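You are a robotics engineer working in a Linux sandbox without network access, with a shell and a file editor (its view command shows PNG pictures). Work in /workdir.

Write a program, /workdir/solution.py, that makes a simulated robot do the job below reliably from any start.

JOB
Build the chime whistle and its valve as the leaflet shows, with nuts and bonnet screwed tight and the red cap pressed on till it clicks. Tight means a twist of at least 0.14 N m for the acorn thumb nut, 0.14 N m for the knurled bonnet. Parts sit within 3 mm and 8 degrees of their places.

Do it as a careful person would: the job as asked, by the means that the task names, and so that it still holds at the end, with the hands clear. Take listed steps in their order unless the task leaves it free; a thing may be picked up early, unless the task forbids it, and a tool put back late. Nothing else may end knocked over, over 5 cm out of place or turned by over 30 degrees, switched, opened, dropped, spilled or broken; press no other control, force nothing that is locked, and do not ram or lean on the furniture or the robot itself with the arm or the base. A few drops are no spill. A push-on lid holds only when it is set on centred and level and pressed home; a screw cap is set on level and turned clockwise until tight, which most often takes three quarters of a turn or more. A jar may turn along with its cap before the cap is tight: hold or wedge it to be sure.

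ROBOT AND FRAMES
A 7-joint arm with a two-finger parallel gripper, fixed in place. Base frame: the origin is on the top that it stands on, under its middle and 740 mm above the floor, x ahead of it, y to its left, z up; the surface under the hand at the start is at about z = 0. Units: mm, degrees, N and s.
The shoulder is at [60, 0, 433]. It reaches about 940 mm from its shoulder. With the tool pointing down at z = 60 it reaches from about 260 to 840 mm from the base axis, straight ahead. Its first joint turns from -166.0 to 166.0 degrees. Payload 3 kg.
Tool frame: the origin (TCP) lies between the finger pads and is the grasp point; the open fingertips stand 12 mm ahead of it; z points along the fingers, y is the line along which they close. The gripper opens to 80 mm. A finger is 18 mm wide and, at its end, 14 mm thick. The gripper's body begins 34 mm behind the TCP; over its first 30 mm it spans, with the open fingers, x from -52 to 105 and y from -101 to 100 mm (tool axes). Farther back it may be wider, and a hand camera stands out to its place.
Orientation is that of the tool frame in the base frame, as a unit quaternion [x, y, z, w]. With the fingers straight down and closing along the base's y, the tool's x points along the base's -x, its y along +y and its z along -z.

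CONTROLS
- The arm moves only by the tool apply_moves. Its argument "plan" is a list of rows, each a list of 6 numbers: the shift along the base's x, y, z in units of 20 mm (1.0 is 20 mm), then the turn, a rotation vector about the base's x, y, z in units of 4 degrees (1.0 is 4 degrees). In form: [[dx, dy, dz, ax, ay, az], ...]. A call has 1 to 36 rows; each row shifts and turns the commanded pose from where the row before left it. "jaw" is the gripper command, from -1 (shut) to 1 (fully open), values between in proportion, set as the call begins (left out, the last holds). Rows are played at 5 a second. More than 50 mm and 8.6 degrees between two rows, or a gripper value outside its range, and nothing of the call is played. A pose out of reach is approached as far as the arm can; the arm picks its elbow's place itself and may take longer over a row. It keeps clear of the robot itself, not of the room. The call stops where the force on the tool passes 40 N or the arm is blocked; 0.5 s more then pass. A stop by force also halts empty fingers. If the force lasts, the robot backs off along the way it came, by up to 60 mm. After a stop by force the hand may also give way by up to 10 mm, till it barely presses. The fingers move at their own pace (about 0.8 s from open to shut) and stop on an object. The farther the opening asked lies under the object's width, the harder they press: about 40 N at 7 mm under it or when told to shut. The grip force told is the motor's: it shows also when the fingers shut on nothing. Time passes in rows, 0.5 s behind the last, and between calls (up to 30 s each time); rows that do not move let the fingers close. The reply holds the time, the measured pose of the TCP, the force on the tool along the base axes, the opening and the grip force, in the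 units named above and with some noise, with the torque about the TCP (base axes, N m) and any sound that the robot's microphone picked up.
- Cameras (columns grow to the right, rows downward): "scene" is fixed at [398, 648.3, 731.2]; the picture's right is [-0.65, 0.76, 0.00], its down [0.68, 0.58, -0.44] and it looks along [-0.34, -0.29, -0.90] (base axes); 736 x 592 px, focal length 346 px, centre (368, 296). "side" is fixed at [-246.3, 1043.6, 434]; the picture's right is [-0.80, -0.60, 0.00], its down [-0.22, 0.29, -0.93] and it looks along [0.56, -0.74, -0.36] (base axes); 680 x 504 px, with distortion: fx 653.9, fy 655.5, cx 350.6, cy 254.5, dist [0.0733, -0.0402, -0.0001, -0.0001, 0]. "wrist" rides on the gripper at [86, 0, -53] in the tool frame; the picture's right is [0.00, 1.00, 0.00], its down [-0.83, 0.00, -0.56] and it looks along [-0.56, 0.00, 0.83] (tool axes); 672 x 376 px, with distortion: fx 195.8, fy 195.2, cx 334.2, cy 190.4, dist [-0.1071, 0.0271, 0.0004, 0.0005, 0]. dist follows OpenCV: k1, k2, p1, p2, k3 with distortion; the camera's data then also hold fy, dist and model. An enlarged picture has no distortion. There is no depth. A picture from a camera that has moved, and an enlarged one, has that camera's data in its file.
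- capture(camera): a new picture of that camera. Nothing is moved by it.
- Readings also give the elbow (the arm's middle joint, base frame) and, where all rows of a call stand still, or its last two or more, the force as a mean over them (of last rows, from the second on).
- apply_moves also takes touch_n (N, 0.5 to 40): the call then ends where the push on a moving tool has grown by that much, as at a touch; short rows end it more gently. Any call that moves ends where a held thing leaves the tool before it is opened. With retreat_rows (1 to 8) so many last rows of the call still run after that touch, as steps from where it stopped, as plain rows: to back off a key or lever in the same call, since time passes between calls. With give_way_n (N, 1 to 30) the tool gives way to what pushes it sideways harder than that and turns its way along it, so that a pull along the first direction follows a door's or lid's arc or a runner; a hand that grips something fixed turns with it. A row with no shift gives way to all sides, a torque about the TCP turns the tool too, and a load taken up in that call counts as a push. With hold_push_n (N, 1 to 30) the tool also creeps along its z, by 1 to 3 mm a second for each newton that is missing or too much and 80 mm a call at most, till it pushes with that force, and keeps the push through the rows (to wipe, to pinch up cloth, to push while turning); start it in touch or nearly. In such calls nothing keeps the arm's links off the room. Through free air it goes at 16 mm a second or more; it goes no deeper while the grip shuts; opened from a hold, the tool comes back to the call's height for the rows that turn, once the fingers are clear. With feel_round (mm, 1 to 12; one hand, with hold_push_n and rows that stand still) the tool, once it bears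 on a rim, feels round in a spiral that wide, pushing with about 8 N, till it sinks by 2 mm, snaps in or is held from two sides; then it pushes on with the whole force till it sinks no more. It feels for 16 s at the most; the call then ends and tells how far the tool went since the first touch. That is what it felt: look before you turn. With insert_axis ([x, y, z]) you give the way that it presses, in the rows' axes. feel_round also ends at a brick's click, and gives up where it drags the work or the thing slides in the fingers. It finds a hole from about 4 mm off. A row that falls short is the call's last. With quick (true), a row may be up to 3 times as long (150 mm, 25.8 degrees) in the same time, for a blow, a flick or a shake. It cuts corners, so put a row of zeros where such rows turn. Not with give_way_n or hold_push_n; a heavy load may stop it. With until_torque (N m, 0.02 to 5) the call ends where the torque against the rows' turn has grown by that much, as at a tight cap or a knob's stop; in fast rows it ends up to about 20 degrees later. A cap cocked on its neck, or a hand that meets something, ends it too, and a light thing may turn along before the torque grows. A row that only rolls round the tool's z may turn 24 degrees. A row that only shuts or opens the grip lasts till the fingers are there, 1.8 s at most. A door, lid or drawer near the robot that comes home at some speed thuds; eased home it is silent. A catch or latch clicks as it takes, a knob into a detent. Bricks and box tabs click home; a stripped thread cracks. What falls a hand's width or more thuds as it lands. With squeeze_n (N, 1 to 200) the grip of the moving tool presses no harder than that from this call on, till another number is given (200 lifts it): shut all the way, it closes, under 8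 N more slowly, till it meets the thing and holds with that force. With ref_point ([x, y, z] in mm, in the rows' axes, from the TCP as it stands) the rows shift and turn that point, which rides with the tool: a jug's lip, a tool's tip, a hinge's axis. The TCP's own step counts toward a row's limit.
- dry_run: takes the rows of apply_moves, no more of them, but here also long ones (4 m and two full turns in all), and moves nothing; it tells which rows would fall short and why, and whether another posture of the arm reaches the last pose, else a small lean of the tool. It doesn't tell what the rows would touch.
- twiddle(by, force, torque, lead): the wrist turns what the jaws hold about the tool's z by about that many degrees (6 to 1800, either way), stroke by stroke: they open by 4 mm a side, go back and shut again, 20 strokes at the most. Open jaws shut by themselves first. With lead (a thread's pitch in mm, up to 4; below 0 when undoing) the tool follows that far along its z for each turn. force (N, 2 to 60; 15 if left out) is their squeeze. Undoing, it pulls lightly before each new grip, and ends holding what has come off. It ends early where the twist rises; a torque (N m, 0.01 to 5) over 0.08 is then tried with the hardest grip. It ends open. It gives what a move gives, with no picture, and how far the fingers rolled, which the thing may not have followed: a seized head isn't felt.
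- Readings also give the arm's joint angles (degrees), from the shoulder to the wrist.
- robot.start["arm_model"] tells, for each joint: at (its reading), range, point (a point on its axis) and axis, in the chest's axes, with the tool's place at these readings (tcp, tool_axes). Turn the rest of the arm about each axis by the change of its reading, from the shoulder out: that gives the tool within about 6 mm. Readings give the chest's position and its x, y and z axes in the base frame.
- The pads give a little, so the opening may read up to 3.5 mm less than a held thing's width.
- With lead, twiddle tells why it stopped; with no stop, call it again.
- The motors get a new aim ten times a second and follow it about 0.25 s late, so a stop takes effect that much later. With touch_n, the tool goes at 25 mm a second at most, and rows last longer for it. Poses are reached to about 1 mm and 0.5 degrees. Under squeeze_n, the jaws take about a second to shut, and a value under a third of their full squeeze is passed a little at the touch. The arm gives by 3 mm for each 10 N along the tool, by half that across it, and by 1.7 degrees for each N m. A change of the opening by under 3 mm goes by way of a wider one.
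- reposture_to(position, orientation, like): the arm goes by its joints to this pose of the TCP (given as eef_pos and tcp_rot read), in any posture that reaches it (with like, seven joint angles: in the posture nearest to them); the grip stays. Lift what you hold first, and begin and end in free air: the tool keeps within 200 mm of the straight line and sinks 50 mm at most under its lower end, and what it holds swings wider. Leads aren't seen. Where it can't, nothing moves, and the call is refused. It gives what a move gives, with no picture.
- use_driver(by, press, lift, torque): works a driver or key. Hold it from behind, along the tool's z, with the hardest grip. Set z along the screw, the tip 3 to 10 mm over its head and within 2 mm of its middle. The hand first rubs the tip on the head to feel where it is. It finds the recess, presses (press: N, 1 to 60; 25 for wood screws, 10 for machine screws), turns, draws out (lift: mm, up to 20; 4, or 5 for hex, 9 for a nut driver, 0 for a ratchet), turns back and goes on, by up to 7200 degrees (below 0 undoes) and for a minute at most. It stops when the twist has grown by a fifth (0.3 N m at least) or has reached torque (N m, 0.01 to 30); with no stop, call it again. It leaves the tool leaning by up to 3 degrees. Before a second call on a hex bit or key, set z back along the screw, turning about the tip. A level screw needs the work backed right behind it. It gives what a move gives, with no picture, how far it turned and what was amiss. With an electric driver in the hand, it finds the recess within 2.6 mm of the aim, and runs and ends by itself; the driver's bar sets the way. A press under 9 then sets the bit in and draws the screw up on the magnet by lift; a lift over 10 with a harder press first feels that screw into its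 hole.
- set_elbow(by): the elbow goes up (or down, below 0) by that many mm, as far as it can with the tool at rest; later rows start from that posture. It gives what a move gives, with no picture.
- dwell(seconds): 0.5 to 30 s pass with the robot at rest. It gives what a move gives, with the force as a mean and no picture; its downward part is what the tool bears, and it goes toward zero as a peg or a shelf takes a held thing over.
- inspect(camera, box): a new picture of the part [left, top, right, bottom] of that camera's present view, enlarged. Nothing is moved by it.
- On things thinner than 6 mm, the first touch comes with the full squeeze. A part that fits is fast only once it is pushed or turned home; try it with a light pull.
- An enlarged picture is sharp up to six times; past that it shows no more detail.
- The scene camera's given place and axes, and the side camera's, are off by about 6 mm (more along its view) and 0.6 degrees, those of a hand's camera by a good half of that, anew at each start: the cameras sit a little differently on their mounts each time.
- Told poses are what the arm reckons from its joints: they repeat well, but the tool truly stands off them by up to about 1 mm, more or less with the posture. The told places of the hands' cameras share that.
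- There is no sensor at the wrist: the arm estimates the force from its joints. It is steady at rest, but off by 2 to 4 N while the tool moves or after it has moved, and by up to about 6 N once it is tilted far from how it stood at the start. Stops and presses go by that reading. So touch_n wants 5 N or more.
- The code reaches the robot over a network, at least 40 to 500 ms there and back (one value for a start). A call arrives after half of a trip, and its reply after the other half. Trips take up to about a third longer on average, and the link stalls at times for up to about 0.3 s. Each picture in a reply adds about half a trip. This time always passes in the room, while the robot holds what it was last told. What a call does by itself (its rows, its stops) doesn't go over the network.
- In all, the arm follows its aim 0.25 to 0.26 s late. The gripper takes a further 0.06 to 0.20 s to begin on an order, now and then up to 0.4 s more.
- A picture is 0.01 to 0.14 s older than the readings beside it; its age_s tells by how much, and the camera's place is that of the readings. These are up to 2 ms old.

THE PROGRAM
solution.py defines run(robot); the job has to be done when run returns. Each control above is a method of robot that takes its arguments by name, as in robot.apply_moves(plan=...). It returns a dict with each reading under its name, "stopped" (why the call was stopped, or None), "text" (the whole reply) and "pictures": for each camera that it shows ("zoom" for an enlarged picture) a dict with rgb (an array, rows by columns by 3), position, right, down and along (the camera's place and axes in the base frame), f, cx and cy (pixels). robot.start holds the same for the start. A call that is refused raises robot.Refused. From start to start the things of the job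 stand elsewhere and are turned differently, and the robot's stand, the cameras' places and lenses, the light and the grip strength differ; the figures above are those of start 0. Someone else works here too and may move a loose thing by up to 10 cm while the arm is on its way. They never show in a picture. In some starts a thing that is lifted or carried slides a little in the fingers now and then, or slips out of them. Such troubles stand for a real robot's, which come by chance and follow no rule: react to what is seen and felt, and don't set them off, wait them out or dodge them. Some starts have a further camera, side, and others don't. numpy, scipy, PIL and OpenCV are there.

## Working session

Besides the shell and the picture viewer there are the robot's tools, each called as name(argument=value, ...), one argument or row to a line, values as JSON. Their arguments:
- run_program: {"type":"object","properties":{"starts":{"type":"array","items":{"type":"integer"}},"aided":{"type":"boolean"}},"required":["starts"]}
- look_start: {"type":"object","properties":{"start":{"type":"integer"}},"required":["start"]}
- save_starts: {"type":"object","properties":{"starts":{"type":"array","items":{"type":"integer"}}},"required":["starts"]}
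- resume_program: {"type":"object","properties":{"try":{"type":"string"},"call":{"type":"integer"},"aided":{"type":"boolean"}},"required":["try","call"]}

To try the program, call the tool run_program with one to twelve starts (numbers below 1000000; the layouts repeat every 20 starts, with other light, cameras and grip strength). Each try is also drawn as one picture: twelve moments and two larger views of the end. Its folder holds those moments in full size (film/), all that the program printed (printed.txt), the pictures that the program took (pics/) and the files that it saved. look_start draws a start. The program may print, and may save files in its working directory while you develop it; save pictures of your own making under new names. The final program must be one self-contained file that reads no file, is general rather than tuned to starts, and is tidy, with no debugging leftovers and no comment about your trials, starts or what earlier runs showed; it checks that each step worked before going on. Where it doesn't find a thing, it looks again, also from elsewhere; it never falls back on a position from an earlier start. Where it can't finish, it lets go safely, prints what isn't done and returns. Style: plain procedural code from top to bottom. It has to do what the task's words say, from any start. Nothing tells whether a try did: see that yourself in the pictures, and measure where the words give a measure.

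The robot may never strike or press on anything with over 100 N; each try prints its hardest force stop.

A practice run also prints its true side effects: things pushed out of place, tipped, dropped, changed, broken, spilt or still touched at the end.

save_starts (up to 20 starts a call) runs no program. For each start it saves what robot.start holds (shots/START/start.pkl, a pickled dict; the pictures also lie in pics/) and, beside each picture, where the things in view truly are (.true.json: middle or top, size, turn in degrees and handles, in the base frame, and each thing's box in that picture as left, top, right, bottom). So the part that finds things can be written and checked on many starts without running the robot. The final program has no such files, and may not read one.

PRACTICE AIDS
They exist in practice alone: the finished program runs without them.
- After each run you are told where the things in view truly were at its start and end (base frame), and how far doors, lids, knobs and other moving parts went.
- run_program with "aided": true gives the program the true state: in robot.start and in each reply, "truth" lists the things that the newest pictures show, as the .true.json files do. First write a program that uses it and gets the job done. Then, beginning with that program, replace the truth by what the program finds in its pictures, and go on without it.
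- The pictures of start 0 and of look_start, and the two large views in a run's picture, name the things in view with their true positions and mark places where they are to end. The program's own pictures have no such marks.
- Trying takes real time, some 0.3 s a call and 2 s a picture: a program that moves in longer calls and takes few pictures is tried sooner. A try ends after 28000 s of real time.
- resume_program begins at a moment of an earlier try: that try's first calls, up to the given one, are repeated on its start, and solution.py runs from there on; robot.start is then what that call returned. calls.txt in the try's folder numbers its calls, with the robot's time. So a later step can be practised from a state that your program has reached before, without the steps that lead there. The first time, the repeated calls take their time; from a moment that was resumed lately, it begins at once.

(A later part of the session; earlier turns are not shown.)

```bash
cd /workdir; sed -n 1130,1620p core.py
```

```text
    cell['p'], cell['R'] = np.array(reply['eef_pos'], float), Rotation.from_quat(reply['tcp_rot']).as_matrix()
    cell['joints'], cell['opening'] = np.array(reply['joint angles'], float), reply['opening']
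    cell['aim'], cell['gripping'] = (cell['p'], cell['R']), reply['grasp_force'] > 5


def send(cell, control, **arguments):
    """Calls a control, takes its readings in, and notices when a held part has gone."""
    try:
        reply = getattr(cell['robot'], control)(**arguments)
    except cell['robot'].Refused as reason:
        raise NoWay(f'{control} was refused ({reason})')
    cell['clicked'] |= any(sound in str(reply.get('heard')) for sound in ('snap', 'click'))
    if 'eef_pos' in reply:
        note(cell, reply)
        hold = cell['held']
        if hold is not None and cell['opening'] < 1.5:
            cell['held'], cell['lost'] = None, (hold['name'], cell['p'])
            raise Trouble(f"the {hold['name']} slipped out of the fingers")
        if hold is not None and not hold.get('unsure') and abs(cell['opening'] - hold['gap']) > 2.5:
            hold['unsure'] = True
            raise Trouble(f"the {hold['name']} has shifted in the fingers")
    return reply


def slide(cell, p, R=None, speed=120.0, rest=1, **options):
    """Moves the tool along a straight line, at about speed mm/s, and lets it come to rest."""
    start, start_R = cell['aim']
    R = start_R if R is None else R
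    shift, twist = p - start, spin_of(R @ start_R.T)
    count = int(np.clip(np.ceil(max(np.linalg.norm(shift) * 5 / speed, np.linalg.norm(twist) / 8)), 1, 36 - rest))
    row = np.concatenate([shift / 20, twist / 4]) / count
    reply = send(cell, 'apply_moves', plan=[row.tolist()] * count + [[0.0] * 6] * rest, **options)
    if not reply['stopped'] and np.linalg.norm(cell['p'] - p) < 5:
        cell['aim'] = p, R
    elif "row's line" in (reply['stopped'] or ''):
        cell['aim'] = start + unit(shift) * np.dot(cell['p'] - start, unit(shift)), R
    return reply


def go(cell, p, R=None, speed=120.0, **options):
    """A straight move through free air that has to arrive."""
    reply = slide(cell, p, R, speed, **options)
    if not reply['stopped'] and 3 < np.linalg.norm(cell['p'] - p) < 8:
        cell['aim'] = cell['p'], cell['aim'][1]
        reply = slide(cell, p, R, speed, **options)
    if reply['stopped'] or np.linalg.norm(cell['p'] - p) > 3:
        raise Trouble(f"a move fell short ({reply['stopped']})")


def set_jaws(cell, opening, **options):
    return slide(cell, *cell['aim'], rest=0, jaw=float(np.clip(opening / 40 - 1, -1, 1)), **options)


def carried(cell, p, R):
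    return np.zeros((0, 3)) if cell['held'] is None else p + surface(cell['held']) @ R.T


def lowest(cell, p, R):
    """The height of the lowest point of the hand and of what it holds."""
    return np.vstack([p + hand_model(80)[1] @ R.T, carried(cell, p, R)])[:, 2].min()


def pose_is_clear(cell, room, p, R, margin):
    load = carried(cell, p, R)[::5]
    if len(load) and min(block_distance(room, load).min(), cdist(load, room[1][::3]).min(initial=99)) < margin:
        return False
    return hand_clearance(room, p, R, cell['opening']) > margin


def sweep_is_clear(cell, room, first, last, floor=100, margin=14):
    """Whether the hand stays above a floor, and all stays clear, as the joints go from one posture to another."""
    postures = np.linspace(first, last, int(np.abs(last - first).max() / min(5, margin / 2)) + 3)
    (origins, frames), gaps = forward(postures), arm_clearance(room, postures)
    return gaps[1:].min() > min(gaps[0], 0) and all(
        lowest(cell, p, R) > floor and pose_is_clear(cell, room, p, R, margin) for p, R in zip(origins[1:, -1], frames[1:, -1]))


def raised(cell, room, p, R, posture, height):
    """A place in the open from which nothing of the hand hangs below height, reached from p on a free line,
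    and the posture there; or None."""
    rise = height - lowest(cell, p, R)
    if rise < 10 and pose_is_clear(cell, room, p, R, 16):
        return p, posture
    inward = heading(SHOULDER - p)
    for slant, side in [(0, 0)] + [(slant, side) for slant in (22, 48) for side in (180, 0, 120, -120, 60, -60)]:
        top = p + max(rise, 40) * pointing(inward + side, slant) / np.cos(np.radians(slant))
        after = posture_after(room, posture, top, R) if pose_is_clear(cell, room, top, R, 16) else None
        if after is not None and after[3] > 28 and all(pose_is_clear(cell, room, q, R, 0) for q in np.linspace(p, top, 6)[1:]):
            return top, after
    return None


def freed(cell, room, p, R, posture, height):
    """As raised, but where no straight line will do, gives no place and a posture to go to by the joints."""
    found = raised(cell, room, p, R, posture, height)
    if found is None and pose_is_clear(cell, room, p, R, 6):
        others = posture + np.random.default_rng(0).normal(size=(2000, 7)) * [22, 14, 22, 12, 25, 18, 25]
        others = others[np.all((others > LIMITS[:, 0]) & (others < LIMITS[:, 1]), 1)]
        places, frames = (column[:, -1] for column in forward(others))
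        up = places[:, 2] + (hand_model(80)[1] @ frames[:, 2].T).min(0) > height + 15
        for k in np.flatnonzero(up)[np.argsort(np.linalg.norm(others[up] - posture, axis=1))[:30]]:
            if (lowest(cell, places[k], frames[k]) > height and pose_is_clear(cell, room, places[k], frames[k], 16)
                    and sweep_is_clear(cell, room, posture, others[k], lowest(cell, p, R) - 3, 6)):
                return None, others[k]
    return found


def swing(cell, posture):
    """Goes to a posture by the joints, in stretches that stay close to the way that was checked."""
    first = cell['joints']
    done, stretch = 0.0, 1 / max(1, np.ceil(np.max(np.abs(posture - first) / [65, 50, 70, 50, 90, 70, 200])))
    while done < 0.999:
        like = first + min(done + stretch, 1) * (posture - first)
        origins, frames = forward(like)
        try:
            reply = send(cell, 'reposture_to', position=origins[-1].tolist(), like=like.tolist(),
                         orientation=Rotation.from_matrix(frames[-1]).as_quat().tolist())
        except NoWay:
            if stretch * np.abs(posture - first).max() > 12:
                stretch /= 2
                continue
            reply = slide(cell, origins[-1], frames[-1], rest=0)
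        if reply['stopped']:
            raise Trouble(f"the arm was stopped ({reply['stopped']})")
        done, cell['aim'] = done + stretch, (origins[-1], frames[-1])


def leg(cell, room, first, last, detours):
    """A clear way by the joints on from one posture to another, if need be by one of some detours; or None."""
    stops = (first + last) / 2 + np.random.default_rng(0).normal(size=(detours, 7)) * [15, 25, 20, 20, 20, 25, 15]
    ways = [[last]] + [[stop, last] for stop in stops.clip(LIMITS[:, 0] + 8, LIMITS[:, 1] - 8)]
    return next((way for way in ways if all(sweep_is_clear(cell, room, a, b) for a, b in zip([first] + way, way))), None)


def route(cell, room, p, R, posture):
    """A way by the joints from a place above the hand to one above a pose: both places and the postures on it."""
    for lifted, detours in ((raised, 0), (freed, 0), (freed, 40)):
        starts, ends = ([found for height in (110, 180, 250, 330) if (found := lifted(cell, room, *pose, height))]
                        for pose in ((cell['p'], cell['R'], cell['joints']), (p, R, posture)))
        for shares in [(0, 1)] if detours else [(), (0.5,), (0.1, 0.9), (0, 1)]:
            for k in range(max(len(starts), len(ends)) if starts and ends else 0):
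                (start, first), (end, last) = starts[min(k, len(starts) - 1)], ends[min(k, len(ends) - 1)]
                stops = [first]
                for stop in [TUCKED + (first + share * (last - first)) * [1, 0, 0, 0, 0, 0, 1] for share in shares] + [last]:
                    way = stops and leg(cell, room, stops[-1], stop, detours)
                    stops = way and stops + way
                if stops:
                    return start, end, stops[start is not None:] + [posture] * (end is None)
    raise NoWay('no free way there')


def travel(cell, p, R, posture, rest=2, opening=None):
    """Goes up, across above everything, and down to a pose in free air, setting the fingers at the last."""
    room = room_of(cell)
    jaws = {} if opening is None else dict(jaw=opening / 40 - 1)
    if np.trace(R.T @ cell['R']) > 2.9 and np.linalg.norm(p - cell['p']) < 120:
        after = posture_after(room, cell['joints'], p, R)
        if after is not None and np.abs(posture - after).max() < 12 and all(
                pose_is_clear(cell, room, q, R, 8) for q in np.linspace(cell['p'], p, 6)[1:]):
            return go(cell, p, R, speed=160, rest=2, **jaws)
    start, end, stops = route(cell, room, p, R, posture)
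    if start is not None and np.linalg.norm(start - cell['p']) > 5:
        slide(cell, start, speed=160, rest=0)
    for stop in stops:
        swing(cell, stop)
    if rest or end is not None and np.linalg.norm(end - p) > 5:
        go(cell, p, R, speed=160, rest=rest, **jaws)


def camera_at(cell, p, R):
    """The wrist camera as it would stand with the tool at a pose."""
    offset, axes = cell['mount']
    return correct(dict(cell['lens'], told_p=p + R @ offset, told_R=axes @ R.T, tool=(p, R, cell['opening'])), cell['error'])


def photograph(cell, box=None):
    if box is None:
        view = as_view(send(cell, 'capture', camera='wrist')['pictures']['wrist'])
    else:
        view = as_view(send(cell, 'inspect', camera='wrist', box=[int(round(v)) for v in box])['pictures']['zoom'])
    offset, axes = cell['mount']
    R = view['told_R'].T @ axes
    view['tool'] = (view['told_p'] - R @ offset, R, cell['opening'])
    return correct(view, cell['error'])


def look_at(cell, points, pad):
    """An enlarged picture from the wrist of the points and pad mm around them."""
    pixels = project(camera_at(cell, cell['p'], cell['R']), (points[:, None] + pad * np.vstack([np.eye(3), -np.eye(3)])).reshape(-1, 3))
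    size = np.array(cell['lens']['rgb'].shape[1::-1])
    low = np.clip(pixels.min(0), 0, size - 40)
    return photograph(cell, [*low, *np.clip(pixels.max(0), low + 40, size)])


# ---------------------------------------------------------------- surveying the table

def look_around(cell, azimuths, reach):
    """Wide pictures from high above the table."""
    views = []
    for azimuth in sorted(azimuths, reverse=heading(cell['p'] - SHOULDER) > 0):
        p, R = SHOULDER * [1, 1, 0] + turn(2, azimuth) @ [reach, 0, 430], tool_frame(azimuth + 180, 14)
        swing(cell, posture_for(room_of(cell), p, R, cell['joints'])[0])
        views.append(photograph(cell))
    return views


def manifold_points(cell):
    return placed(cell['manifold'], np.vstack([corners(*PLATE), list(STUDS.values())]))


def calibrate(cell):
    """Measures the manifold from several sides, and with it how the camera sits on the hand."""
    pose, room, views = cell['manifold'], room_of(cell), []
    outline_points = np.vstack([manifold_points(cell), placed(pose, [(92, 0, 140)])])
    for side, along in ((90, 0), (180, -70), (180, 70), (270, 0))[::1 if cell['joints'][6] < -45 else -1]:
        R = tool_frame(heading(pose - SHOULDER) + side)
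        for z in (205, 245, 290):
            p = placed(pose, [along, 0, z]) + 15 * R[:, 0]
            found = posture_for(room, p, R, cell['joints'])
            if found and hand_clearance(room, p, R, 80) > 22:
                travel(cell, p, R, found[0])
                views.append(look_at(cell, outline_points, 14))
                break
    fits = [fit_manifold(cell, views, pose + [0, 0, flip], [6, 6, 3, 0.01, 3, 3, 8, 0.4, 0.4, 0.4], [10, 8, 6, 4, 3, 2, 1.5, 1, 0.7, 0.5, 0.4])
            for flip in (0, 180)]
    values, support, _ = max(fits, key=lambda fit: fit[1])
    if support < 0.45:
        raise Trouble('the manifold could not be measured')
    cell['manifold'], cell['error'] = values[:3], values[4:]


def survey_furniture(cell):
    """Finds the manifold, the leaflet, the wall and the boards."""
    views = []
    for azimuths, reach in (((-60, 0, 60), 350), ((-90, -30, 30, 90), 400)):
        views += look_around(cell, azimuths, reach)
        cell['green'] = table_colour(views)
        cell['manifold'] = find_manifold(cell, views, near(SHOULDER, 850), 0.7)
        if cell['manifold'] is not None:
            break
    else:
        raise Trouble('the manifold was not found')
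    find_furniture(cell, views)
    calibrate(cell)
    for view in views:
        correct(view, cell['error'])
    find_furniture(cell, views)
    cell['boards'] = [fit_board(views, board, [8, 8, 3], [8, 5, 3, 2, 1.5]) for board in cell['boards']]
    return views


def specks(cell, views):
    """A map of where wide pictures show small things of the parts' colours."""
    tint = np.minimum(sum(from_above(cell, views, colour, 15) for colour in COLOURS), 1)
    beside = box_distance(relative(cell['manifold'], np.dstack([MAP, np.zeros(MAP.shape[:2])])), *PLATE) > 12
    return (0.02 + cv2.morphologyEx(tint, cv2.MORPH_TOPHAT, disc(13)) * cv2.erode(cell['table'], disc(7))) * beside


def in_sight(room, spot, eye):
    """Whether neither the furniture nor the robot's own column stands between a spot and the eye."""
    ray = spot + np.linspace(0.12, 0.9, 24)[:, None] * (eye - spot)
    return block_distance(room, ray).min() > 3 and np.linalg.norm((ray - SHOULDER)[:, :2], axis=1).min() > 110


def stand_over(cell, spot, distance):
    """Brings the camera to look aslant at a spot, from a side that it has not yet been seen from."""
    room, ways = room_of(cell), []
    earlier = [eye - spot for target, eye in cell['looks'] if np.linalg.norm(target - spot) < 130]
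    for azimuth in heading(spot - SHOULDER) + np.arange(0, 360, 30):
        for slant in (28, 15, 42):
            R, eye = tool_frame(azimuth, 18 - slant), spot + distance * pointing(azimuth, slant)
            p = eye - R @ cell['mount'][0]
            if in_sight(room, spot, eye) and hand_clearance(room, p, R, 80) > 20:
                found = posture_for(room, p, R, cell['joints'], 0.006)
                if found and found[1] < 12:
                    repeats = sum(3 * np.exp(-angle_between(eye - spot, other) / 25) for other in earlier)
                    ways.append((found[1] + abs(slant - 28) / 12 + repeats, p, R, found[0]))
    for _, p, R, posture in sorted(ways, key=lambda way: way[0])[:4]:
        try:
            travel(cell, p, R, posture, rest=0)
        except NoWay:
            continue
        cell['looks'].append((spot, p + R @ cell['mount'][0]))
        return True
    return False


def merge(cell, part):
    """Enters a newly seen part, unless one that was seen better stands in its place."""
    rivals = [other for other in cell['loose'] if overlap(part, other)]
    if all(other['merit'] < part['merit'] for other in rivals):
        cell['loose'] = [other for other in cell['loose'] if not overlap(part, other)] + [part]


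def overlap(part, other):
    cores = [thing['foot'] + np.linspace(0.15, 0.85, 7)[:, None] * SHAPES[thing['name']]['height'] * thing['axis'] for thing in (part, other)]
    return cdist(*cores).min() < 0.33 * sum(SHAPES[thing['name']]['grips'][0][1] for thing in (part, other)) + 2


def explain(cell, view):
    """Lays a picture out, forgets the parts that have gone from it and strikes out those surely in it."""
    cell['boards'] = [fit_board([view], board, [3, 3, 0.3], [3, 2, 1.5, 1]) for board in cell['boards']]
    flat, kept = flatten(cell, view), []
    for part in cell['loose']:
        seen, filled, _ = coverage(flat, part) if in_picture(view, project(view, middle(part)), -150) else (0, 1, 0)
        if seen < 0.7 or filled > 0.55 * SHAPES[part['name']]['filled']:
            kept += [part]
    cell['loose'], flat['shown'] = kept, flat['known']
    for part in kept:
        if part['merit'] > SURE and in_picture(view, project(view, middle(part)), -150):
            account_for(flat, part)
    return flat


def examine(cell, box):
    """Looks at a part of the camera's field, and closely at whatever is new there. Gives a map of what was seen."""
    flat = explain(cell, photograph(cell, box))
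    for colour in COLOURS:
        for blob in blobs(flat, colour)[:9]:
            if (blob * flat['known']).sum() > 0.5 * blob.sum():
                spots = flat['origin'] + np.argwhere(blob)[::5, ::-1]
                close = explain(cell, look_at(cell, np.column_stack([spots, np.zeros(len(spots))]), 30))
                for part in parts_in(cell, close):
                    if part['seen'] > 0.6:
                        merge(cell, part)
                    if part['seen'] > 0.85:
                        account_for(flat, part)
    return sample(cv2.blur(flat['shown'], (31, 31)), MAP - flat['origin'])


def missing(cell, names):
    """Whether any part of these names is still to be found. Where one is, doubles become doubtful."""
    known = [part['name'] for part in cell['built'] + [part for part in cell['loose'] if part['merit'] > SURE]]
    spare = {name: known.count(name) - sum(step['name'] == name for step in STEPS) for name in SHAPES}
    if all(spare[name] >= 0 for name in names):
        return False
    for part in cell['loose']:
        if spare[part['name']] > 0:
            part['merit'] = min(part['merit'], SURE)
    return True


def search(cell, names, interest, looks):
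    """Looks over the table, where it is of most interest first, until the named parts are accounted for."""
    table = cell['table'] * near(SHOULDER, 900) * ~near(SHOULDER, 110)
    interest, first = interest * table, len(cell['looks'])
    for _ in range(looks):
        if not missing(cell, names):
            return
        worth = cv2.GaussianBlur(interest, (0, 0), 80 / MAP_STEP) * table
        doubt = 0.6 * worth.max()
        for part in cell['loose']:
            tries = sum(np.linalg.norm(spot - part['foot']) < 60 for spot, _ in cell['looks'][first:])
            worth += (SURE - 0.2 < part['merit'] <= SURE) * doubt * 0.4 ** tries * near(part['foot'], 8)
        spot = np.append(MAP.reshape(-1, 2)[worth.argmax()], 15)
        try:
            seen = examine(cell, TILE) if stand_over(cell, spot, 350) else 0
        except SETBACKS as trouble:
            print(f'While searching: {trouble}')
            seen = 0
        interest = interest * (1 - 0.9 * seen) * (1 - 0.5 * near(spot, 100))


# ---------------------------------------------------------------- planning grasps

STANDING_LEANS = (0, 10, -12, 20, -20, 27, -27, 34, -33, 41, 48, 60)
UPTURNED_LEANS = (154, 157, 161, 168, 180, -136, -145)


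def crowding(clearance):
    return 3 * np.exp(-clearance / 2.5)


def hold_of(name, lean, grip, aside, ahead):
    """A part in the tool frame, gripped at a height up its axis that lies aside and ahead mm off the TCP."""
    axis, pivot = tool_frame(0, lean)[2], np.array([aside, 0.0, ahead])
    return dict(name=name, axis=axis, foot=pivot - grip[0] * axis, width=grip[1], pivot=pivot)


def lean_of(hold):
    return np.degrees(np.arctan2(hold['axis'][0], -hold['axis'][2]))


def fits_hand(hold):
    boxes = hand_model(int(np.ceil(hold['width'])))[0]
    gaps = box_distance(surface(hold)[:, None], boxes[:, 0], boxes[:, 1]).min(0)
    return gaps[:2].min() > -0.4 and gaps[2:].min() > 1.5


def upright_frame(hold, azimuth):
    """The tool's orientation that makes a held part stand upright, the camera towards azimuth."""
    R = tool_frame(azimuth, lean_of(hold))
    return spin(np.degrees(np.cross(R @ hold['axis'], UP))) @ R


def hidden_by_hand(view, hold, points):
    p, R, _ = view['tool']
    hidden = behind_hand(view, points)
    return hidden if hold is None else hidden | behind_part(SHAPES[hold['name']], p + R @ hold['foot'], R @ hold['axis'], points, view['p'])


def viewpoint(cell, room, hold, R, step):
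    """A place near a step's seat from which the wrist camera sees it past the fingers and the held part."""
    tip = placed(cell['manifold'], step['over'])
    around = tip + corners((-7, -7, -min(10, step['bare'])), (7, 7, 0))
    forwards, above = unit(np.cross(UP, R[:, 1])), tip - R @ hold['foot']
    for up, back in ((22, 0), (22, 18), (38, 0), (25, 40), (50, 20), (30, 65), (60, 45), (25, -30), (50, -40), (80, 0), (90, 50), (90, -50)):
        p = above + up * UP - back * forwards
        view = dict(camera_at(cell, p, R), tool=(p, R, hold['width']))
        if in_picture(view, project(view, around), 25).all() and not hidden_by_hand(view, hold, around).any():
            load = p + surface(hold) @ R.T
            ray = tip + np.arange(25, 120, 6)[:, None] * unit(view['p'] - tip)
            if min(hand_clearance(room, p, R, 40), cdist(np.vstack([load[::3], ray]), room[1]).min(), block_distance(room, load).min()) > 8:
                return [above + up * UP, p]
    return None


def plan_placing(cell, room, hold, step):
    """The best way to bring a held part down on its seat, or None."""
    opening = hold['width'] + 8
    tip = placed(cell['manifold'], step['over'])
    drops = np.arange(0, step['drop'] + 1, 2)
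    stud = hold['foot'] + (step['over'][2] - step['home'] - np.add.outer(drops, np.arange(0, 60, 2)))[..., None] * hold['axis']
    palm = hand_model(int(np.ceil(opening)))[0][6:]
    drops = drops[box_distance(stud[:, :, None], palm[:, 0], palm[:, 1]).min((1, 2)) > 3][:6]
    ways = {}
    for k in range(24):
        azimuth = cell['manifold'][2] + 15 * k - 5
        R = upright_frame(hold, azimuth)
        home = tip * [1, 1, 0] + step['home'] * UP - R @ hold['foot']
        for drop in drops:
            if hand_clearance(room, home + drop * UP, R, opening) > (0.5 if drop == drops[-1] else 2.5):
                clearance = min(hand_clearance(room, home + (drop + up) * UP, R, opening) for up in (0, 15, 35, 60))
                found = clearance > 0.5 and posture_for(room, home + drop * UP, R, cell['joints'])
                if found:
                    cost = found[1] + crowding(clearance) + drop / 40 + tried_before(cell, home, R)
                    ways[k] = dict(cost=cost, azimuth=azimuth, drop=drop, R=R, home=home, found=found)
                break
    if 'tight' in step:
        for k, way in ways.items():
            clockwise = next(n for n in range(1, 10) if n == 9 or (k - n) % 24 not in ways)
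            way['cost'] += 0.3 * (9 - min(clockwise, (LIMITS[6, 1] - way['found'][0][6]) / 15))
    best = None
    for way in sorted(ways.values(), key=lambda way: way['cost']):
        if best and best['cost'] < way['cost'] + 0.5:
            break
        places = viewpoint(cell, room, hold, way['R'], step)
        found = places and posture_for(room, way['home'] + way['drop'] * UP, way['R'], cell['joints'], onward=places)
        high = found and raised(dict(cell, held=hold, opening=hold['width']), room, places[1], way['R'], found[0], 170)
        if high and (best is None or way['cost'] + found[1] - way['found'][1] < best['cost']):
            best = dict(way, cost=way['cost'] + found[1] - way['found'][1], view=places[1], high=high)
    return best


def tried_before(cell, p, R):
    """A cost for doing again what has not worked."""
    return sum(2.0 for q, S in cell['tried'] if np.linalg.norm(p - q) < 25 and np.trace(R.T @ S) > 2.75)


def grasps(part, makeshift):
    """The ways to take hold of a part, the handiest first: cost, key, hold and the tool's orientation.
    Makeshift ones, by its very top, by its foot or from end to end, will do for moving it only."""
    name, shape, tilt = part['name'], SHAPES[part['name']], angle_between(part['axis'], UP)
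    lying = turn(2, heading(part['axis'] if 0.1 < tilt < 179.9 else part['foot'] - SHOULDER)) @ turn(1, tilt)
    leans = STANDING_LEANS if tilt < 8 else UPTURNED_LEANS if tilt > 160 else range(-128 if makeshift else -72, 130, 8)
    spare = [shape.get('top_grip', (shape['height'] - 4, shape['grips'][0][1]))] if tilt < 8 else shape.get('low_grips', [])
    grips = shape['grips'] + spare * makeshift
    found = []
    for lean in leans:
        frames = lying @ tool_frame(np.arange(0, 360, 15), lean)
        slant, roll = np.degrees(np.arccos(-frames[:, 2, 2].clip(-1, 1))), np.degrees(np.arcsin(np.abs(frames[:, 2, 1]).clip(0, 1)))
        usable = (slant < 66) & (roll < 35)
        side = np.sign(lean * (tilt - abs(lean)))
        corner = [(5.5 * side, 8), (6.3 * side, 8.7)][:(45 < tilt < 135 or makeshift and lean != 0) * (1 + (shape['radius'] < 7))]
        for rank, grip in enumerate(grips):
            for aside, ahead in [(0, 0), (0, 3), (0, 6), (0, 8)] + corner:
                hold = hold_of(name, lean, grip, aside, ahead)
                if usable.any() and fits_hand(hold):
                    cost = abs(lean) / (25 if lean > 0 else 15) + (slant / 35) ** 2 + (roll / 18) ** 2 + 0.4 * rank + (ahead / 7) ** 2
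                    cost += abs(aside) / 4 + 0.15 * abs(lean - 154) * (tilt > 160 and lean > 0)
                    found += [(c, (lean, grip, aside, ahead), hold, R) for c, R in zip(cost[usable], frames[usable])]
    if makeshift and abs(tilt - 90) < 12 and shape['height'] <= 72:
        for side in (90, -90):
            for R in lying @ turn(1, -90) @ tool_frame(side, np.array([0, 12, -12, 24, -24, 33, -33, 42, 50])):
                for ahead in np.arange(0, shape['radius'] + 4, 4):
                    axis = part['axis'] @ R
                    hold = dict(name=name, axis=axis, foot=ahead * UP - axis * shape['height'] / 2, width=shape['height'], pivot=ahead * UP)
                    cost = 7 + 3 * R[2, 2] + (ahead / 9) ** 2 + 3 * (shape['kind'] == 'bell')
                    found += [(cost, (side, 'ends', 0, ahead), hold, R)] * int(fits_hand(hold) and np.hypot(9, 10 + ahead) > shape['radius'])
    return sorted(found, key=lambda grasp: grasp[0])
```

```bash
cd /workdir; sed -n 1620,2150p core.py | head -c 29500
```

```text
def askew(part):
    """Last resorts, as grasps gives them: the hand comes down aslant or to one side of the part, and the
    closing fingers pull it straight. The hold tells under 'open' how the part lies until then."""
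    found, variants = [], {}
    for cost, key, hold, R in grasps(part, True):
        if key[1] == 'ends' or key not in variants:
            variants[key] = []
            about = UP @ R if key[1] == 'ends' else np.cross(hold['axis'], [0, 1, 0])
            for skew in (0, 14, -14, 27, -27) if key[3] not in (3, 4, 6) else ():
                twist = spin(skew * about)
                skewed = dict(hold, axis=twist @ hold['axis'], foot=hold['pivot'] + twist @ (hold['foot'] - hold['pivot']))
                points = surface(skewed)
                half = np.abs(points[(np.abs(points[:, 0]) < 13) & (points[:, 2] > -30), 1]).max()
                for side in (0, 0.5, -0.5, 1, -1)[skew == 0:5 if half < 28 else 1]:
                    shifted = dict(skewed, foot=skewed['foot'] + [0, side * (36 - half), 0], width=2 * (half + abs(side) * (36 - half)))
                    if shifted['width'] < 73 and fits_hand(shifted):
                        variants[key].append((abs(skew) / 10 + 1.5 * abs(side), dict(hold, open=shifted), twist.T))
        found += [(cost + extra, key, other, R @ twist) for extra, other, twist in variants[key]]
    return sorted(found, key=lambda grasp: grasp[0])


def openness(room, spot):
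    """How freely the hand can come down on a spot and the arm reach it; about 0 at the best."""
    gaps = [hand_clearance(room, spot + 14 * UP, R, 40) for R in tool_frame(np.arange(0, 360, 30))]
    return np.clip(gaps, -25, 0).mean() - max(0, abs(np.linalg.norm((spot - SHOULDER)[:2]) - 470) - 200) / 8


def pushes(cell, room, part):
    """The ways in which a part can be pushed to more open ground: what each gains, and its vector."""
    points, found = surface(part), []
    spot = np.append(middle(part)[:2], points[:, 2].min())

    def leeway(shift):
        return min(block_distance(room, points + shift + 2 * UP).min(), cdist(points + shift, room[1]).min() - 4, 1)
    for way in pointing(cell['manifold'][2] + np.arange(0, 360, 15), 90):
        for length in (30, 60, 95):
            if min(leeway(d * way) for d in range(5, length + 10, 5)) < leeway(0) - 0.5 or on_map(cell['table'], spot + (length + 70) * way) < 0.5:
                break
            found.append((np.mean([openness(room, spot + (length + d) * way) for d in (0, 40)]) - openness(room, spot), length * way))
    return [(gain, push) for gain, push in found if gain > 0.5]


def shoves(cell, room, part):
    """For a part that cannot be gripped, as grasps gives them: one finger of the open hand comes down
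    behind it. The hold tells under 'push' how the hand goes on from there."""
    points, found = surface(part), []
    centre, low, high = middle(part), points[:, 2].min(), points[:, 2].max()
    slants = [np.zeros(3)] + [slant * way for slant in (12, 25, 42) for way in pointing(cell['manifold'][2] + np.arange(0, 360, 45), 90)]
    frames = np.vstack([spin(slant) @ tool_frame(cell['manifold'][2] + np.arange(0, 360, 15)) for slant in slants])
    for gain, push in pushes(cell, room, part):
        way = unit(push)
        costs = 12 - gain / 2 + 8 * (1 + frames[:, 2, 2]) + 8 * (1 - np.abs(way @ frames)[:, :2].max(1))
        for finger in hand_boxes(80)[:2]:
            tips = corners(*finger) @ frames.transpose(0, 2, 1)
            back = ((centre - points) @ way).max() + ((tips - tips.mean(1, keepdims=True)) @ way).max(1) + 4
            places = (centre - back[:, None] * way - tips.mean(1)) * [1, 1, 0] - tips[..., 2].min(1)[:, None] * UP
            for z in np.arange(low + 2.5, max(high - 6, low + 3), 12)[:2]:
                found += [(cost + (z - low) / 6, p, R, push) for cost, p, R in zip(costs, places + z * UP, frames)]
    itself = room[0], np.vstack([room[1], points])
    for cost, p, R, push in sorted(found, key=lambda shove: shove[0]):
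        path = [(itself, p + d * way_up(R)) for d in (0, 10, 22, 40)] + [(room, p + share * push) for share in (1, 0.5, 0.25, 0.75)]
        path += [(room, p + push + d * way_up(R)) for d in (15, 35, HOVER)]
        if all(within_reach(q, R) and hand_clearance(things, q, R, 80) > 0.6 for things, q in path):
            yield cost, 'push', dict(name=part['name'], foot=(part['foot'] - p) @ R, axis=part['axis'] @ R, width=72, push=push), R


def way_up(R):
    """The direction in which the hand leaves a place."""
    return unit(UP - R[:, 2]) if R[2, 2] > -0.9 else UP


def best_grasp(cell, room, part, step, candidates):
    """The best of some grasps that there is room for, or None."""
    best, placings = None, {}
    for base, key, hold, R in candidates:
        if best and base > 0.4 * best['cost'] + 0.6 * best['base'] - 0.2:
            break
        before = hold.get('open', hold)
        p = part['foot'] - R @ before['foot']
        if placings.get(key, True) is None or not within_reach(p, R):
            continue
        way = way_up(R)
        for spare in (16, 8) if before['width'] <= 64 else (8,):
            opening = before['width'] + spare
            clearance = hand_clearance(room, p, R, opening)
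            if not -5 < clearance < 3:
                break
        cost = base + crowding(clearance) + (16 - spare) / 16 + tried_before(cell, p, R)
        if clearance < 0.6 or (best and cost > best['cost']):
            continue
        if min(hand_clearance(room, p + d * way, R, opening) for d in (12, 30, HOVER)) < 0.6:
            continue
        if min(hand_clearance(room, p, R, closing) for closing in np.arange(hold['width'], opening, 20)) < -0.5:
            continue
        high = posture_for(room, p, R, cell['joints'], onward=[p + HOVER * way])
        if not high:
            continue
        ray = np.linspace(middle(part), p + HOVER * way + R @ cell['mount'][0], 16)[2:]
        cost += high[1] + 2 * ramp(min(cdist(ray, room[1]).min(), block_distance(room, ray).min() + 6), 16, 4)
        way_out = not (best and cost > best['cost']) and freed(dict(cell, held=hold, opening=hold['width']), room, p + HOVER * way, R, high[0], 110)
        if not way_out:
            continue
        cost += 2 * (way_out[0] is None)
        if key not in placings:
            placings[key] = plan_placing(cell, room, hold, step) if step else dict(cost=0)
        if placings[key] and (best is None or cost + placings[key]['cost'] < best['cost']):
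            best = dict(cost=cost + placings[key]['cost'], base=base, hold=hold, key=key, p=p, R=R, way=way, opening=opening, posture=high[0])
    return best


def plan_pick(cell, part, step, anyhow=False):
    """The best grasp of a loose part, or None. With a step, the grasp also lets it be put on its seat."""
    rooms = [room_of(cell, part)] + [room_of(cell, part, pegs=False)] * int(ground_under(cell, middle(part)) > 0)
    for kind in [lambda: grasps(part, step is None)] + [lambda: askew(part)] * anyhow:
        for room in rooms:
            if plan := best_grasp(cell, room, part, step, kind()):
                return plan
    return best_grasp(cell, rooms[0], part, None, shoves(cell, rooms[0], part)) if anyhow else None


def plan_setting_down(cell, tilt, steepest):
    """Where and how to put the held part down on free ground, or None. Its axis comes as near to tilt
    from upright as it can with the tool leaning by steepest at most."""
    hold, room = cell['held'], room_of(cell)
    spots = MAP[::5, ::5][cv2.erode(cell['table'], disc(49))[::5, ::5] > 0]
    spots = np.array([np.append(spot, ground_under(cell, np.append(spot, 0))) for spot in spots[np.abs(np.linalg.norm(spots - SHOULDER[:2], axis=1) - 470) < 170]])
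    free = np.minimum(cdist(spots[:, :2], room[1][::3, :2]).min(1), block_distance(room, spots + 70 * UP) + 60 * (block_distance(room, spots + 70 * UP) > 58))
    for board in cell['boards']:
        free = np.minimum(free, 2 * np.abs(box_distance(relative(board, spots)[:, :2], *BOARD[:, :2])))
    tool_tilt = min(((lean_of(hold) + side * tilt + 180) % 360 - 180 for side in (1, -1)), key=lambda angle: abs(angle - 12))
    tool_tilt = np.clip(tool_tilt, -steepest, steepest) * (abs(hold['axis'][1]) < 0.7)
    ways, used = [], sum(np.linalg.norm((spots - p)[:, :2], axis=1) < 60 for p, _ in cell['tried'])
    for spot in spots[np.argsort(np.linalg.norm(spots - cell['p'], axis=1) / 8 - np.minimum(free, 110) + 8 * used)[:12]]:
        for azimuth in range(0, 360, 30):
            R = tool_frame(azimuth, tool_tilt)
            p = resting(hold['name'], spot, R @ hold['axis'], spot[2])['foot'] - R @ hold['foot']
            fall = next((up for up in range(0, 30, 2) if hand_clearance(room, p + up * UP, R, hold['width'] + 10) > 0.6), None)
            high = fall is not None and posture_for(room, p + fall * UP, R, cell['joints'], onward=[p + (fall + HOVER) * UP])
            if high:
                ways.append(dict(cost=high[1] + fall / 2 + tried_before(cell, p, R), p=p + fall * UP, R=R, posture=high[0], spot=spot))
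        if len(ways) > 5:
            break
    return min(ways, key=lambda way: way['cost'], default=None)


def swung(p, R, centre, angle):
    """A tool pose turned clockwise about the vertical line through a centre."""
    return centre + turn(2, -angle) @ (p - centre), turn(2, -angle) @ R


def turning_room(room, p, R, centre, opening, posture, way):
    """How far the hand can turn about a vertical line, clockwise (way 1) or back (-1), and its posture then."""
    for angle in range(5, 330, 5):
        q, S = swung(p, R, centre, way * angle)
        after = posture + np.eye(7)[6] * 5 * way if R[2, 2] < -0.9995 else posture_after(room, posture, q, S)
        if after is None or not LIMITS[6, 0] + 6 < after[6] < LIMITS[6, 1] - 6 or hand_clearance(room, q, S, opening) < 2:
            break
        posture = after
    return angle - 5, posture


def plan_strokes(cell, step):
    """The hand's pose at the start of the longest screwing stroke that there is room for, or None."""
    room, opening, best = room_of(cell), SHAPES[step['name']]['grips'][0][1] + 7, None
    for tilt in (0, -8, -13, -18, 15, 30):
        for height in step['grip']:
            centre = placed(cell['manifold'], step['over'] * [1, 1, 0] + (step['tight'] + height) * UP)
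            for azimuth in (heading(centre - SHOULDER) + 180, cell['manifold'][2], cell['manifold'][2] + 180):
                R = tool_frame(azimuth, tilt)
                p = centre - 6 * UP - 6 * R[:, 2]
                high = hand_clearance(room, p, R, opening) > 2 and posture_for(room, p, R, cell['joints'], onward=[p + 50 * UP])
                low = posture_after(room, high[0], p, R) if high else None
                if low is None:
                    continue
                (ahead, _), (back, posture) = (turning_room(room, p, R, centre, opening, low, way) for way in (1, -1))
                p, R = swung(p, R, centre, -back)
                worth = (ahead + back) * (1 - abs(tilt) / 80) * (1 - (height - step['grip'][0]) / 50) / (1 + tried_before(cell, p, R) / 10)
                posture = posture_after(room, posture, p + 50 * UP, R)
                if posture is not None and (best is None or worth > best['worth']):
                    best = dict(worth=worth, span=ahead + back, pose=(p, R), centre=centre, posture=posture, opening=opening)
                if best and best['worth'] > 240:
                    return best
        if best and best['span'] > 90:
            break
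    return best


# ---------------------------------------------------------------- taking a part

def rise(cell, height=120):
    """Lifts the hand straight up, slowly at first, until nothing of it hangs below height or the arm gets cramped."""
    p, R = cell['aim']
    slide(cell, p + 20 * UP, R, speed=50, rest=0)
    ups = np.arange(max(height - lowest(cell, p, R), 25), 24, -15)
    slide(cell, p + next((up for up in ups if track(cell['joints'], p + up * UP, R) is not None), 25) * UP, rest=2)


def look_for(cell, name, spot):
    """Searches for a part that is not where it was: first round a spot, then all over the table."""
    away = np.linalg.norm(MAP - spot[:2], axis=2)
    search(cell, [name], np.exp(-(away / 120) ** 2) + 0.15 * np.exp(-away / 250), 4)
    if missing(cell, [name]) and not any(part['name'] == name and part['merit'] > SURE - 0.15 for part in cell['loose']):
        rise(cell, 250)
        search(cell, [name], specks(cell, look_around(cell, (-70, 0, 70), 350)) + 0.1 * np.exp(-away / 250), 9)


def sharpen(flat, part):
    """Fits a resting part once more, by its edges alone and from starts all round it."""
    ground = surface(part)[:, 2].min()
    starts = [(size * np.append(way, 0), 0) for size, ways in ((0, CIRCLE[:1]), (2.5, CIRCLE[::3])) for way in ways]
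    starts += [start for way in (-5, 5) for start in ((np.zeros(3), way), (way * part['axis'] * [1, 1, 0], 0)) if part['axis'][2] < 0.99]
    fits = [fit_resting(flat, part['name'], middle(part) * [1, 1, 0] + shift, turn(2, angle) @ part['axis'], ground, FINE_SPANS) for shift, angle in starts]
    return max(fits, key=lambda fit: fit[1] - 0.01 * np.linalg.norm(middle(fit[0]) - middle(part)))[0]


def sighted(views):
    """The point nearest to the lines of sight on which a part's middle was seen in some pictures."""
    across = [np.eye(3) - np.outer(*[unit(view['middle'] - view['p'])] * 2) * 0.99 for view in views]
    return np.linalg.solve(sum(across), sum(weight @ view['middle'] for weight, view in zip(across, views)))


def reconcile(cell, part, keep):
    """Fits a part to its pictures from several sides. It may turn out to lie flat after all, or to lean on something."""
    shape, firm, loose = SHAPES[part['name']], ([2, 2, 0.5, 1, 1, 5], WIDE_SPANS[2:]), ([4, 4, 4, 20, 20, 20], WIDE_SPANS)

    def rated(centre, axis, settings):
        fit, support = fit_part(part['views'], dict(part, axis=axis, foot=centre - axis * shape['height'] / 2), *settings, keep=keep)
        return dict(fit, merit=support * (1 + 0.2 * np.mean([end_fits(view, fit) for view in part['views']])))
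    axes = [part['axis']] + [axis for tilt in (25, 65, 115, 155) for axis in pointing(np.arange(0, 360, 60), tilt)]
    centres = [middle(part)] + [sighted(part['views'])] * int(np.linalg.norm(sighted(part['views']) - middle(part)) > 4)
    free = max((rated(centre, axis, loose) for centre in centres for axis in axes), key=lambda fit: fit['merit'])
    ground = ground_under(cell, middle(free))
    level = resting(part['name'], middle(free), pointing(heading(free['axis']), shape['rests'][0]), ground)
    level, given = (rated(middle(start), start['axis'], firm) for start in (level, part))
    fits = [(given['merit'] - 0.08 * part['on_edge'], None), (level['merit'] - 0.05 if can_rest(cell, level, ground) else 0, level),
            (free['merit'] - 0.08 if surface(free)[:, 2].min() > -2 else 0, free)]
    best = max(fits, key=lambda fit: fit[0])[1]
    if best is not None and best['merit'] > SURE:
        part.update(best, leaning=True)


def confirm(cell, part):
    """Looks closely at a loose part. Gives it as it is seen now, or None if it is not there."""
    cell['loose'] = [other for other in cell['loose'] if other is not part]
    flat = explain(cell, look_at(cell, surface(part), 20))
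    cell['looks'].append((middle(part), flat['view']['p']))
    if part.get('leaning'):
        expected, support = fit_part([flat['view']], part, [1, 1, 0.5, 2, 2, 2], FINE_SPANS)
        expected.update(likeness=support + 0.2 * (support > SURE), seen=0)
    else:
        fits = [settle(cell, flat, part['name'], part['axis'], middle(part) * [1, 1, 0], spans) for spans in ((3, 2) + FINE_SPANS[:5], FINE_SPANS[1:5])]
        expected = max(fits, key=lambda fit: fit['likeness'])
    if expected['likeness'] > SURE + 0.15:
        found = [dict(expected, merit=expected['likeness'])]
    else:
        found = [new for new in parts_in(cell, flat) if new['seen'] > 0.6]
        expected['merit'] = expected['likeness'] + (0.1 if 'views' in part else -0.05)
        found += [expected] * int(expected['merit'] > SURE - 0.15 and expected['seen'] > 0.15)
    for new in found:
        merge(cell, new)
    same = [new for new in cell['loose'] if any(new is other for other in found) and new['name'] == part['name'] and new['merit'] > SURE - 0.15]
    seen = min(same, key=lambda new: np.linalg.norm(middle(new) - middle(part)), default=None)
    if seen is None or seen.get('leaning'):
        return seen
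    flat['view']['screens'] = platforms(cell)
    if SHAPES[seen['name']]['colour'] == 'steel' and not seen['on_edge']:
        seen.update(sharpen(flat, seen))
    seen['views'] = part.get('views', [])[-2:] * int(np.linalg.norm(middle(seen) - middle(part)) < 14) + [flat['view']]
    flat['view']['middle'] = middle(seen)
    if len(seen['views']) > 1:
        reconcile(cell, seen, past([other for other in flat['parts'] if 12 < np.linalg.norm(middle(other) - middle(seen)) < 100]))
    return seen


def needs_second_look(cell, part):
    """Whether a part has been seen closely only once, and either fits poorly or may be propped on an edge."""
    gap = min(box_distance(relative(pose, surface(part)), *box).min() for pose, box in platforms(cell))
    against_edge = gap < 2.5 and part['axis'][2] < 0.99 and surface(part)[:, 2].min() < 1
    return len(part['views']) < 2 and (part['merit'] < CLEAR or against_edge or part['on_edge'])


def approach(cell, part, step):
    """Brings the hand over a part and checks that it is as expected. Gives the part and its grasp."""
    for _ in range(5):
        plan = plan_pick(cell, part, step, anyhow=step is None)
        if plan is None and part['name'] == 'spring' and part['axis'][2] < 0.7:
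            part.update(foot=2 * middle(part) - part['foot'], axis=-part['axis'])  # its ends are alike
            plan = plan_pick(cell, part, step, anyhow=step is None)
        if plan is None:
            return part, None
        cell['tried'].append((plan['p'], plan['R']))
        try:
            travel(cell, plan['p'] + HOVER * plan['way'], plan['R'], plan['posture'], opening=plan['opening'])
        except NoWay:
            continue
        seen = confirm(cell, part)
        unclear = seen is not None and needs_second_look(cell, seen) and stand_over(cell, middle(seen), 180)
        if unclear:
            seen = confirm(cell, seen)
        if seen is None:
            cell['lost'] = part['name'], middle(part)
            raise Trouble(f"the {part['name']} is not where it was")
        R = spin(np.degrees(np.cross(part['axis'], seen['axis'])) * (plan['key'] != 'push')) @ plan['R']
        p = seen['foot'] - R @ plan['hold'].get('open', plan['hold'])['foot']
        alike = angle_between(part['axis'], seen['axis']) < 9 and np.linalg.norm(p - plan['p']) < 9
        if alike and not unclear and hand_clearance(room_of(cell, seen, False), p, R, plan['opening']) > 0:
            return seen, dict(plan, p=p, R=R)
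        part = seen
        cell['tried'].pop()
    raise Trouble(f"the {part['name']} could not be approached")


def fit_held(view, hold, spans):
    """Fits the held part to a picture, in the tool frame."""
    p, R, _ = view['tool']
    part, support = fit_part([view], dict(hold, foot=p + R @ hold['foot'], axis=R @ hold['axis']), [2, 0.4, 2, 0.2, 2, 0.2], spans, R)
    return dict(hold, foot=(part['foot'] - p) @ R, axis=part['axis'] @ R, support=support)


def find_held(cell, view, expected, pitches):
    """Finds the held part in a picture, though it may have slid in the fingers or pitched about them."""
    (p, R, _), unmoved = view['tool'], fit_held(view, expected, FINE_SPANS)
    fits = [(unmoved['support'], unmoved)]
    across = unit(np.cross([0, 1, 0], middle(expected) - cell['mount'][0]))
    for pitch in pitches:
        axis = turn(1, pitch) @ expected['axis']
        foot = expected['pivot'] + turn(1, pitch) @ (expected['foot'] - expected['pivot'])
        shift = np.dot(best_shift(view, *outline(SHAPES[expected['name']], p + R @ foot, R @ axis, view['p']), 8) @ R, across)
        for way in (axis, np.cross([0, 1, 0], axis)):
            slid = way * shift / np.copysign(max(abs(np.dot(way, across)), 0.4), np.dot(way, across))
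            other = fit_held(view, dict(expected, foot=foot + slid, axis=axis), (2.5, 2) + FINE_SPANS)
            fits.append((other['support'] - 0.05 - abs(pitch) / 250, other))
    return max(fits, key=lambda fit: fit[0])[1]


def take(cell, part, plan):
    """Grips a part, notes how it looks in the fingers, and lifts it."""
    go(cell, plan['p'] + 16 * plan['way'], plan['R'], rest=0)
    slide(cell, plan['p'], speed=25, rest=2, touch_n=10)
    short = np.linalg.norm(cell['p'] - plan['p'])
    if short < 2.5:
        set_jaws(cell, 0)
    cell['loose'] = [other for other in cell['loose'] if other is not part]
    if short >= 2.5 or not -3.5 < cell['opening'] - plan['hold']['width'] < 1.5:
        set_jaws(cell, plan['opening'])
        slide(cell, cell['p'] + 50 * plan['way'])
        cell['lost'] = part['name'], middle(part)
        raise Trouble(f"the {part['name']} was not gripped")
    foot, axis = plan['p'] + plan['R'] @ plan['hold']['foot'], plan['R'] @ plan['hold']['axis']
    hold = dict(plan['hold'], foot=(foot - cell['p']) @ cell['R'], axis=axis @ cell['R'], gap=cell['opening'])
    view = dict(look_at(cell, surface(dict(part, foot=foot, axis=axis)), 9), screens=platforms(cell))
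    hold['look'] = find_held(cell, view, hold, (0,))
    # The camera tells a sideways offset well, and a small one across its line of sight only for a leaning part.
    offset = middle(hold['look']) - middle(hold)
    across = unit(np.cross([0, 1, 0], middle(hold) - cell['mount'][0]))
    level = unit(np.cross([0, 1, 0], UP @ cell['R']))
    if hold['look']['support'] > 0.4:
        hold['foot'] = hold['foot'] + offset * [0, 1, 0]
        if abs(np.dot(across, offset)) > 1.5 and abs(np.dot(across, level)) > 0.45:
            hold['foot'] += level * np.dot(across, offset) / np.dot(across, level)
        elif abs(np.dot(across, hold['axis'])) < 0.5:
            hold['foot'] += across * np.clip(np.dot(across, offset), -1.5, 1.5)
    cell['held'] = hold
    go(cell, plan['p'] + HOVER * plan['way'], rest=0)


def check_hold(cell):
    """Looks whether the held part has slid in the fingers, and allows for it. Tells by how many mm."""
    hold = cell['held']
    before, view = hold['look'], look_at(cell, carried(cell, cell['p'], cell['R']), 9)
    now = find_held(cell, view, before, ())
    if now['support'] < 0.8 * before['support']:
        now = find_held(cell, view, before, (0, -12, 12, -28, 28))
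    if now['support'] < 0.55 * before['support']:
        hold['unsure'] = True
        raise Trouble(f"the {hold['name']} has shifted in the fingers")
    slid = np.abs(surface(now) - surface(before)).max()
    if slid > 0.8:
        hold.update(foot=hold['foot'] + now['foot'] - before['foot'], axis=unit(hold['axis'] + now['axis'] - before['axis']), look=now)
    return slid


def let_go(cell, spare=8):
    hold, cell['held'] = cell['held'], None
    set_jaws(cell, max(hold['width'], cell['opening']) + spare)


def set_down(cell, tilt):
    """Puts the held part down on free ground and finds out how it has come to rest."""
    name, plan = cell['held']['name'], next(filter(None, (plan_setting_down(cell, tilt, steepest) for steepest in (90, 66, 45, 20, 0))), None)
    if plan is None:
        raise NoWay(f'no room to put the {name} down')
    cell['tried'].append((plan['p'], plan['R']))
    travel(cell, plan['p'] + HOVER * UP, plan['R'], plan['posture'], rest=0)
    go(cell, plan['p'] + 15 * UP, plan['R'], rest=0)
    slide(cell, plan['p'], speed=25, touch_n=8)
    let_go(cell, 10)
    rise(cell)
    cell['lost'] = name, plan['spot']


def shove(cell, part, plan):
    """Pushes a part along the ground with one fingertip."""
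    push = plan['hold']['push']
    go(cell, plan['p'] + 16 * plan['way'], plan['R'], rest=0)
    if not slide(cell, plan['p'], speed=25, rest=2, touch_n=8)['stopped']:
        slide(cell, plan['p'] + push, speed=25, touch_n=8)
    cell['loose'] = [other for other in cell['loose'] if other is not part]
    cell['lost'] = part['name'], middle(part) + cell['p'] - plan['p']
    slide(cell, cell['p'] - 3 * unit(push), speed=25, rest=0)
    slide(cell, cell['p'] + HOVER * plan['way'], speed=60, touch_n=10)


def lay_aside(cell, part):
    """Moves a part to free ground; one that stands on its head is laid on its side. Tells whether it could."""
    part, plan = approach(cell, part, None)
    if plan is not None and plan['key'] == 'push':
        shove(cell, part, plan)
    elif plan is not None:
        take(cell, part, plan)
        tilt = angle_between(part['axis'], UP)
        set_down(cell, 90 if tilt > 160 else tilt)
    return plan is not None


def hemmed_in(cell, part):
    """Whether a part close to the manifold would be out of the hand's reach by the time that its turn comes."""
    due = max(k for k, step in enumerate(STEPS) if step['name'] == part['name'])
    if len(cell['built']) >= min(due, 9) or part['merit'] <= SURE or box_distance(relative(cell['manifold'], middle(part)), *BAR) > 220:
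        return False
    if 'hemmed in' not in part:
        upright = part['axis'][2] > 0.99
        built = [dict(name=step['name'], axis=UP, foot=step['over'] * [1, 1, 0] + [0, side * upright, step['home']]) for step in STEPS[:due] for side in (-4, 4)]
        loose = [other for other in cell['loose'] if any(step['name'] == other['name'] for step in STEPS[due:])]
        part['hemmed in'] = plan_pick(dict(cell, built=built, loose=loose), part, None if upright else STEPS[due]) is None
    return part['hemmed in']


def fetch(cell, step):
    """Takes a step's part so that it can be put on, or else moves a part that is badly placed."""
    name = step['name']
    for part in cell['loose']:
        if hemmed_in(cell, part) and lay_aside(cell, part):
            return
    candidates = [part for part in cell['loose'] if part['name'] == name]
    if not candidates:
        cell['lost'] = name, placed(cell['manifold'], np.zeros(3))
        raise Trouble(f'the {name} is not in sight')
    candidates.sort(key=lambda part: min(part['merit'], SURE + 0.1) + 0.1 * part['axis'][2] - np.linalg.norm(part['foot'] - cell['p']) / 1e4)
    for part in [other for other in candidates[::-1] if other['merit'] > SURE] or candidates[-1:]:
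        part, plan = approach(cell, part, step)
        if plan is not None:
            return take(cell, part, plan)
    nearby = sorted(cell['loose'], key=lambda other: np.linalg.norm(middle(other) - middle(part)))[:4]
    nearby = [other for other in nearby if np.linalg.norm(middle(other) - middle(part)) < 130]
    nearby.sort(key=lambda other: other is part or not plan_pick(dict(cell, loose=[rest for rest in cell['loose'] if rest is not other]), part, step))
    if not any(lay_aside(cell, other) for other in nearby):
        part['merit'], cell['lost'] = SURE - 0.18, (name, middle(part))
        raise Trouble(f'the {name} cannot be taken')


# ---------------------------------------------------------------- putting a part on

def refit_manifold(cell, view, pose, spans):
    keep = lambda view, points: ~hidden_by_hand(view, cell['held'], points)
    values, support, _ = fit_manifold(cell, [view], pose, [4, 4, 2, 0.01] + [0.001] * 6, spans, keep)
    return values[:3], support


def track_manifold(cell):
    """Measures the manifold's place anew and tells by how many mm it has moved. If it is not seen from
    here, searches for it from further off, and comes back if it turns out to have stayed where it was."""
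    before, entry = manifold_points(cell), (*cell['aim'], cell['joints'])
    pose, support = refit_manifold(cell, look_at(cell, before, 15), cell['manifold'], [3, 2, 1.5, 1, 0.7, 0.5, 0.4])
    for searches in range(4):
        if support > 0.5:
            cell['manifold'] = pose
            moved = np.linalg.norm(manifold_points(cell) - before, axis=1).max()
            if searches and moved <= 5:
                travel(cell, *entry)
            return moved
        rise(cell, 200)
        if stand_over(cell, placed(cell['manifold'], 60 * UP), 400):
            found = find_manifold(cell, [photograph(cell)], near(cell['manifold'], 160), 0.4)
            view = look_at(cell, before, 110)
            starts = [cell['manifold']] + ([] if found is None else [found, found + [0, 0, 180]])
            pose, support = max((refit_manifold(cell, view, start, [10, 8, 6, 4, 3, 2, 1.5, 1, 0.7]) for start in starts), key=lambda fit: fit[1])
    raise Trouble('the manifold was not found again')


def find_tip(cell, shape, foot, low, high):
    """Where the axis of something upright on the manifold is, going by its edges between two heights."""
    foot = placed(cell['manifold'], foot)
    view = look_at(cell, foot * [1, 1, 0] + np.array([low * UP, high * UP]), shape['radius'] + 8)
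    keep = lambda view, points: (points[:, 2] > low) & (points[:, 2] < high + 1) & ~hidden_by_hand(view, cell['held'], points)
    model = part_model(shape, lambda values: (foot + np.append(values, 0), UP), 0.5)
    values, support, _ = fit_edges([view], model, np.zeros(2), [1.5, 1.5], FINE_SPANS, keep)
    return (foot + np.append(values, 0)) * [1, 1, 0], support


def bring(cell, step):
    """Carries the held part to its seat and measures both. Gives the pla
```

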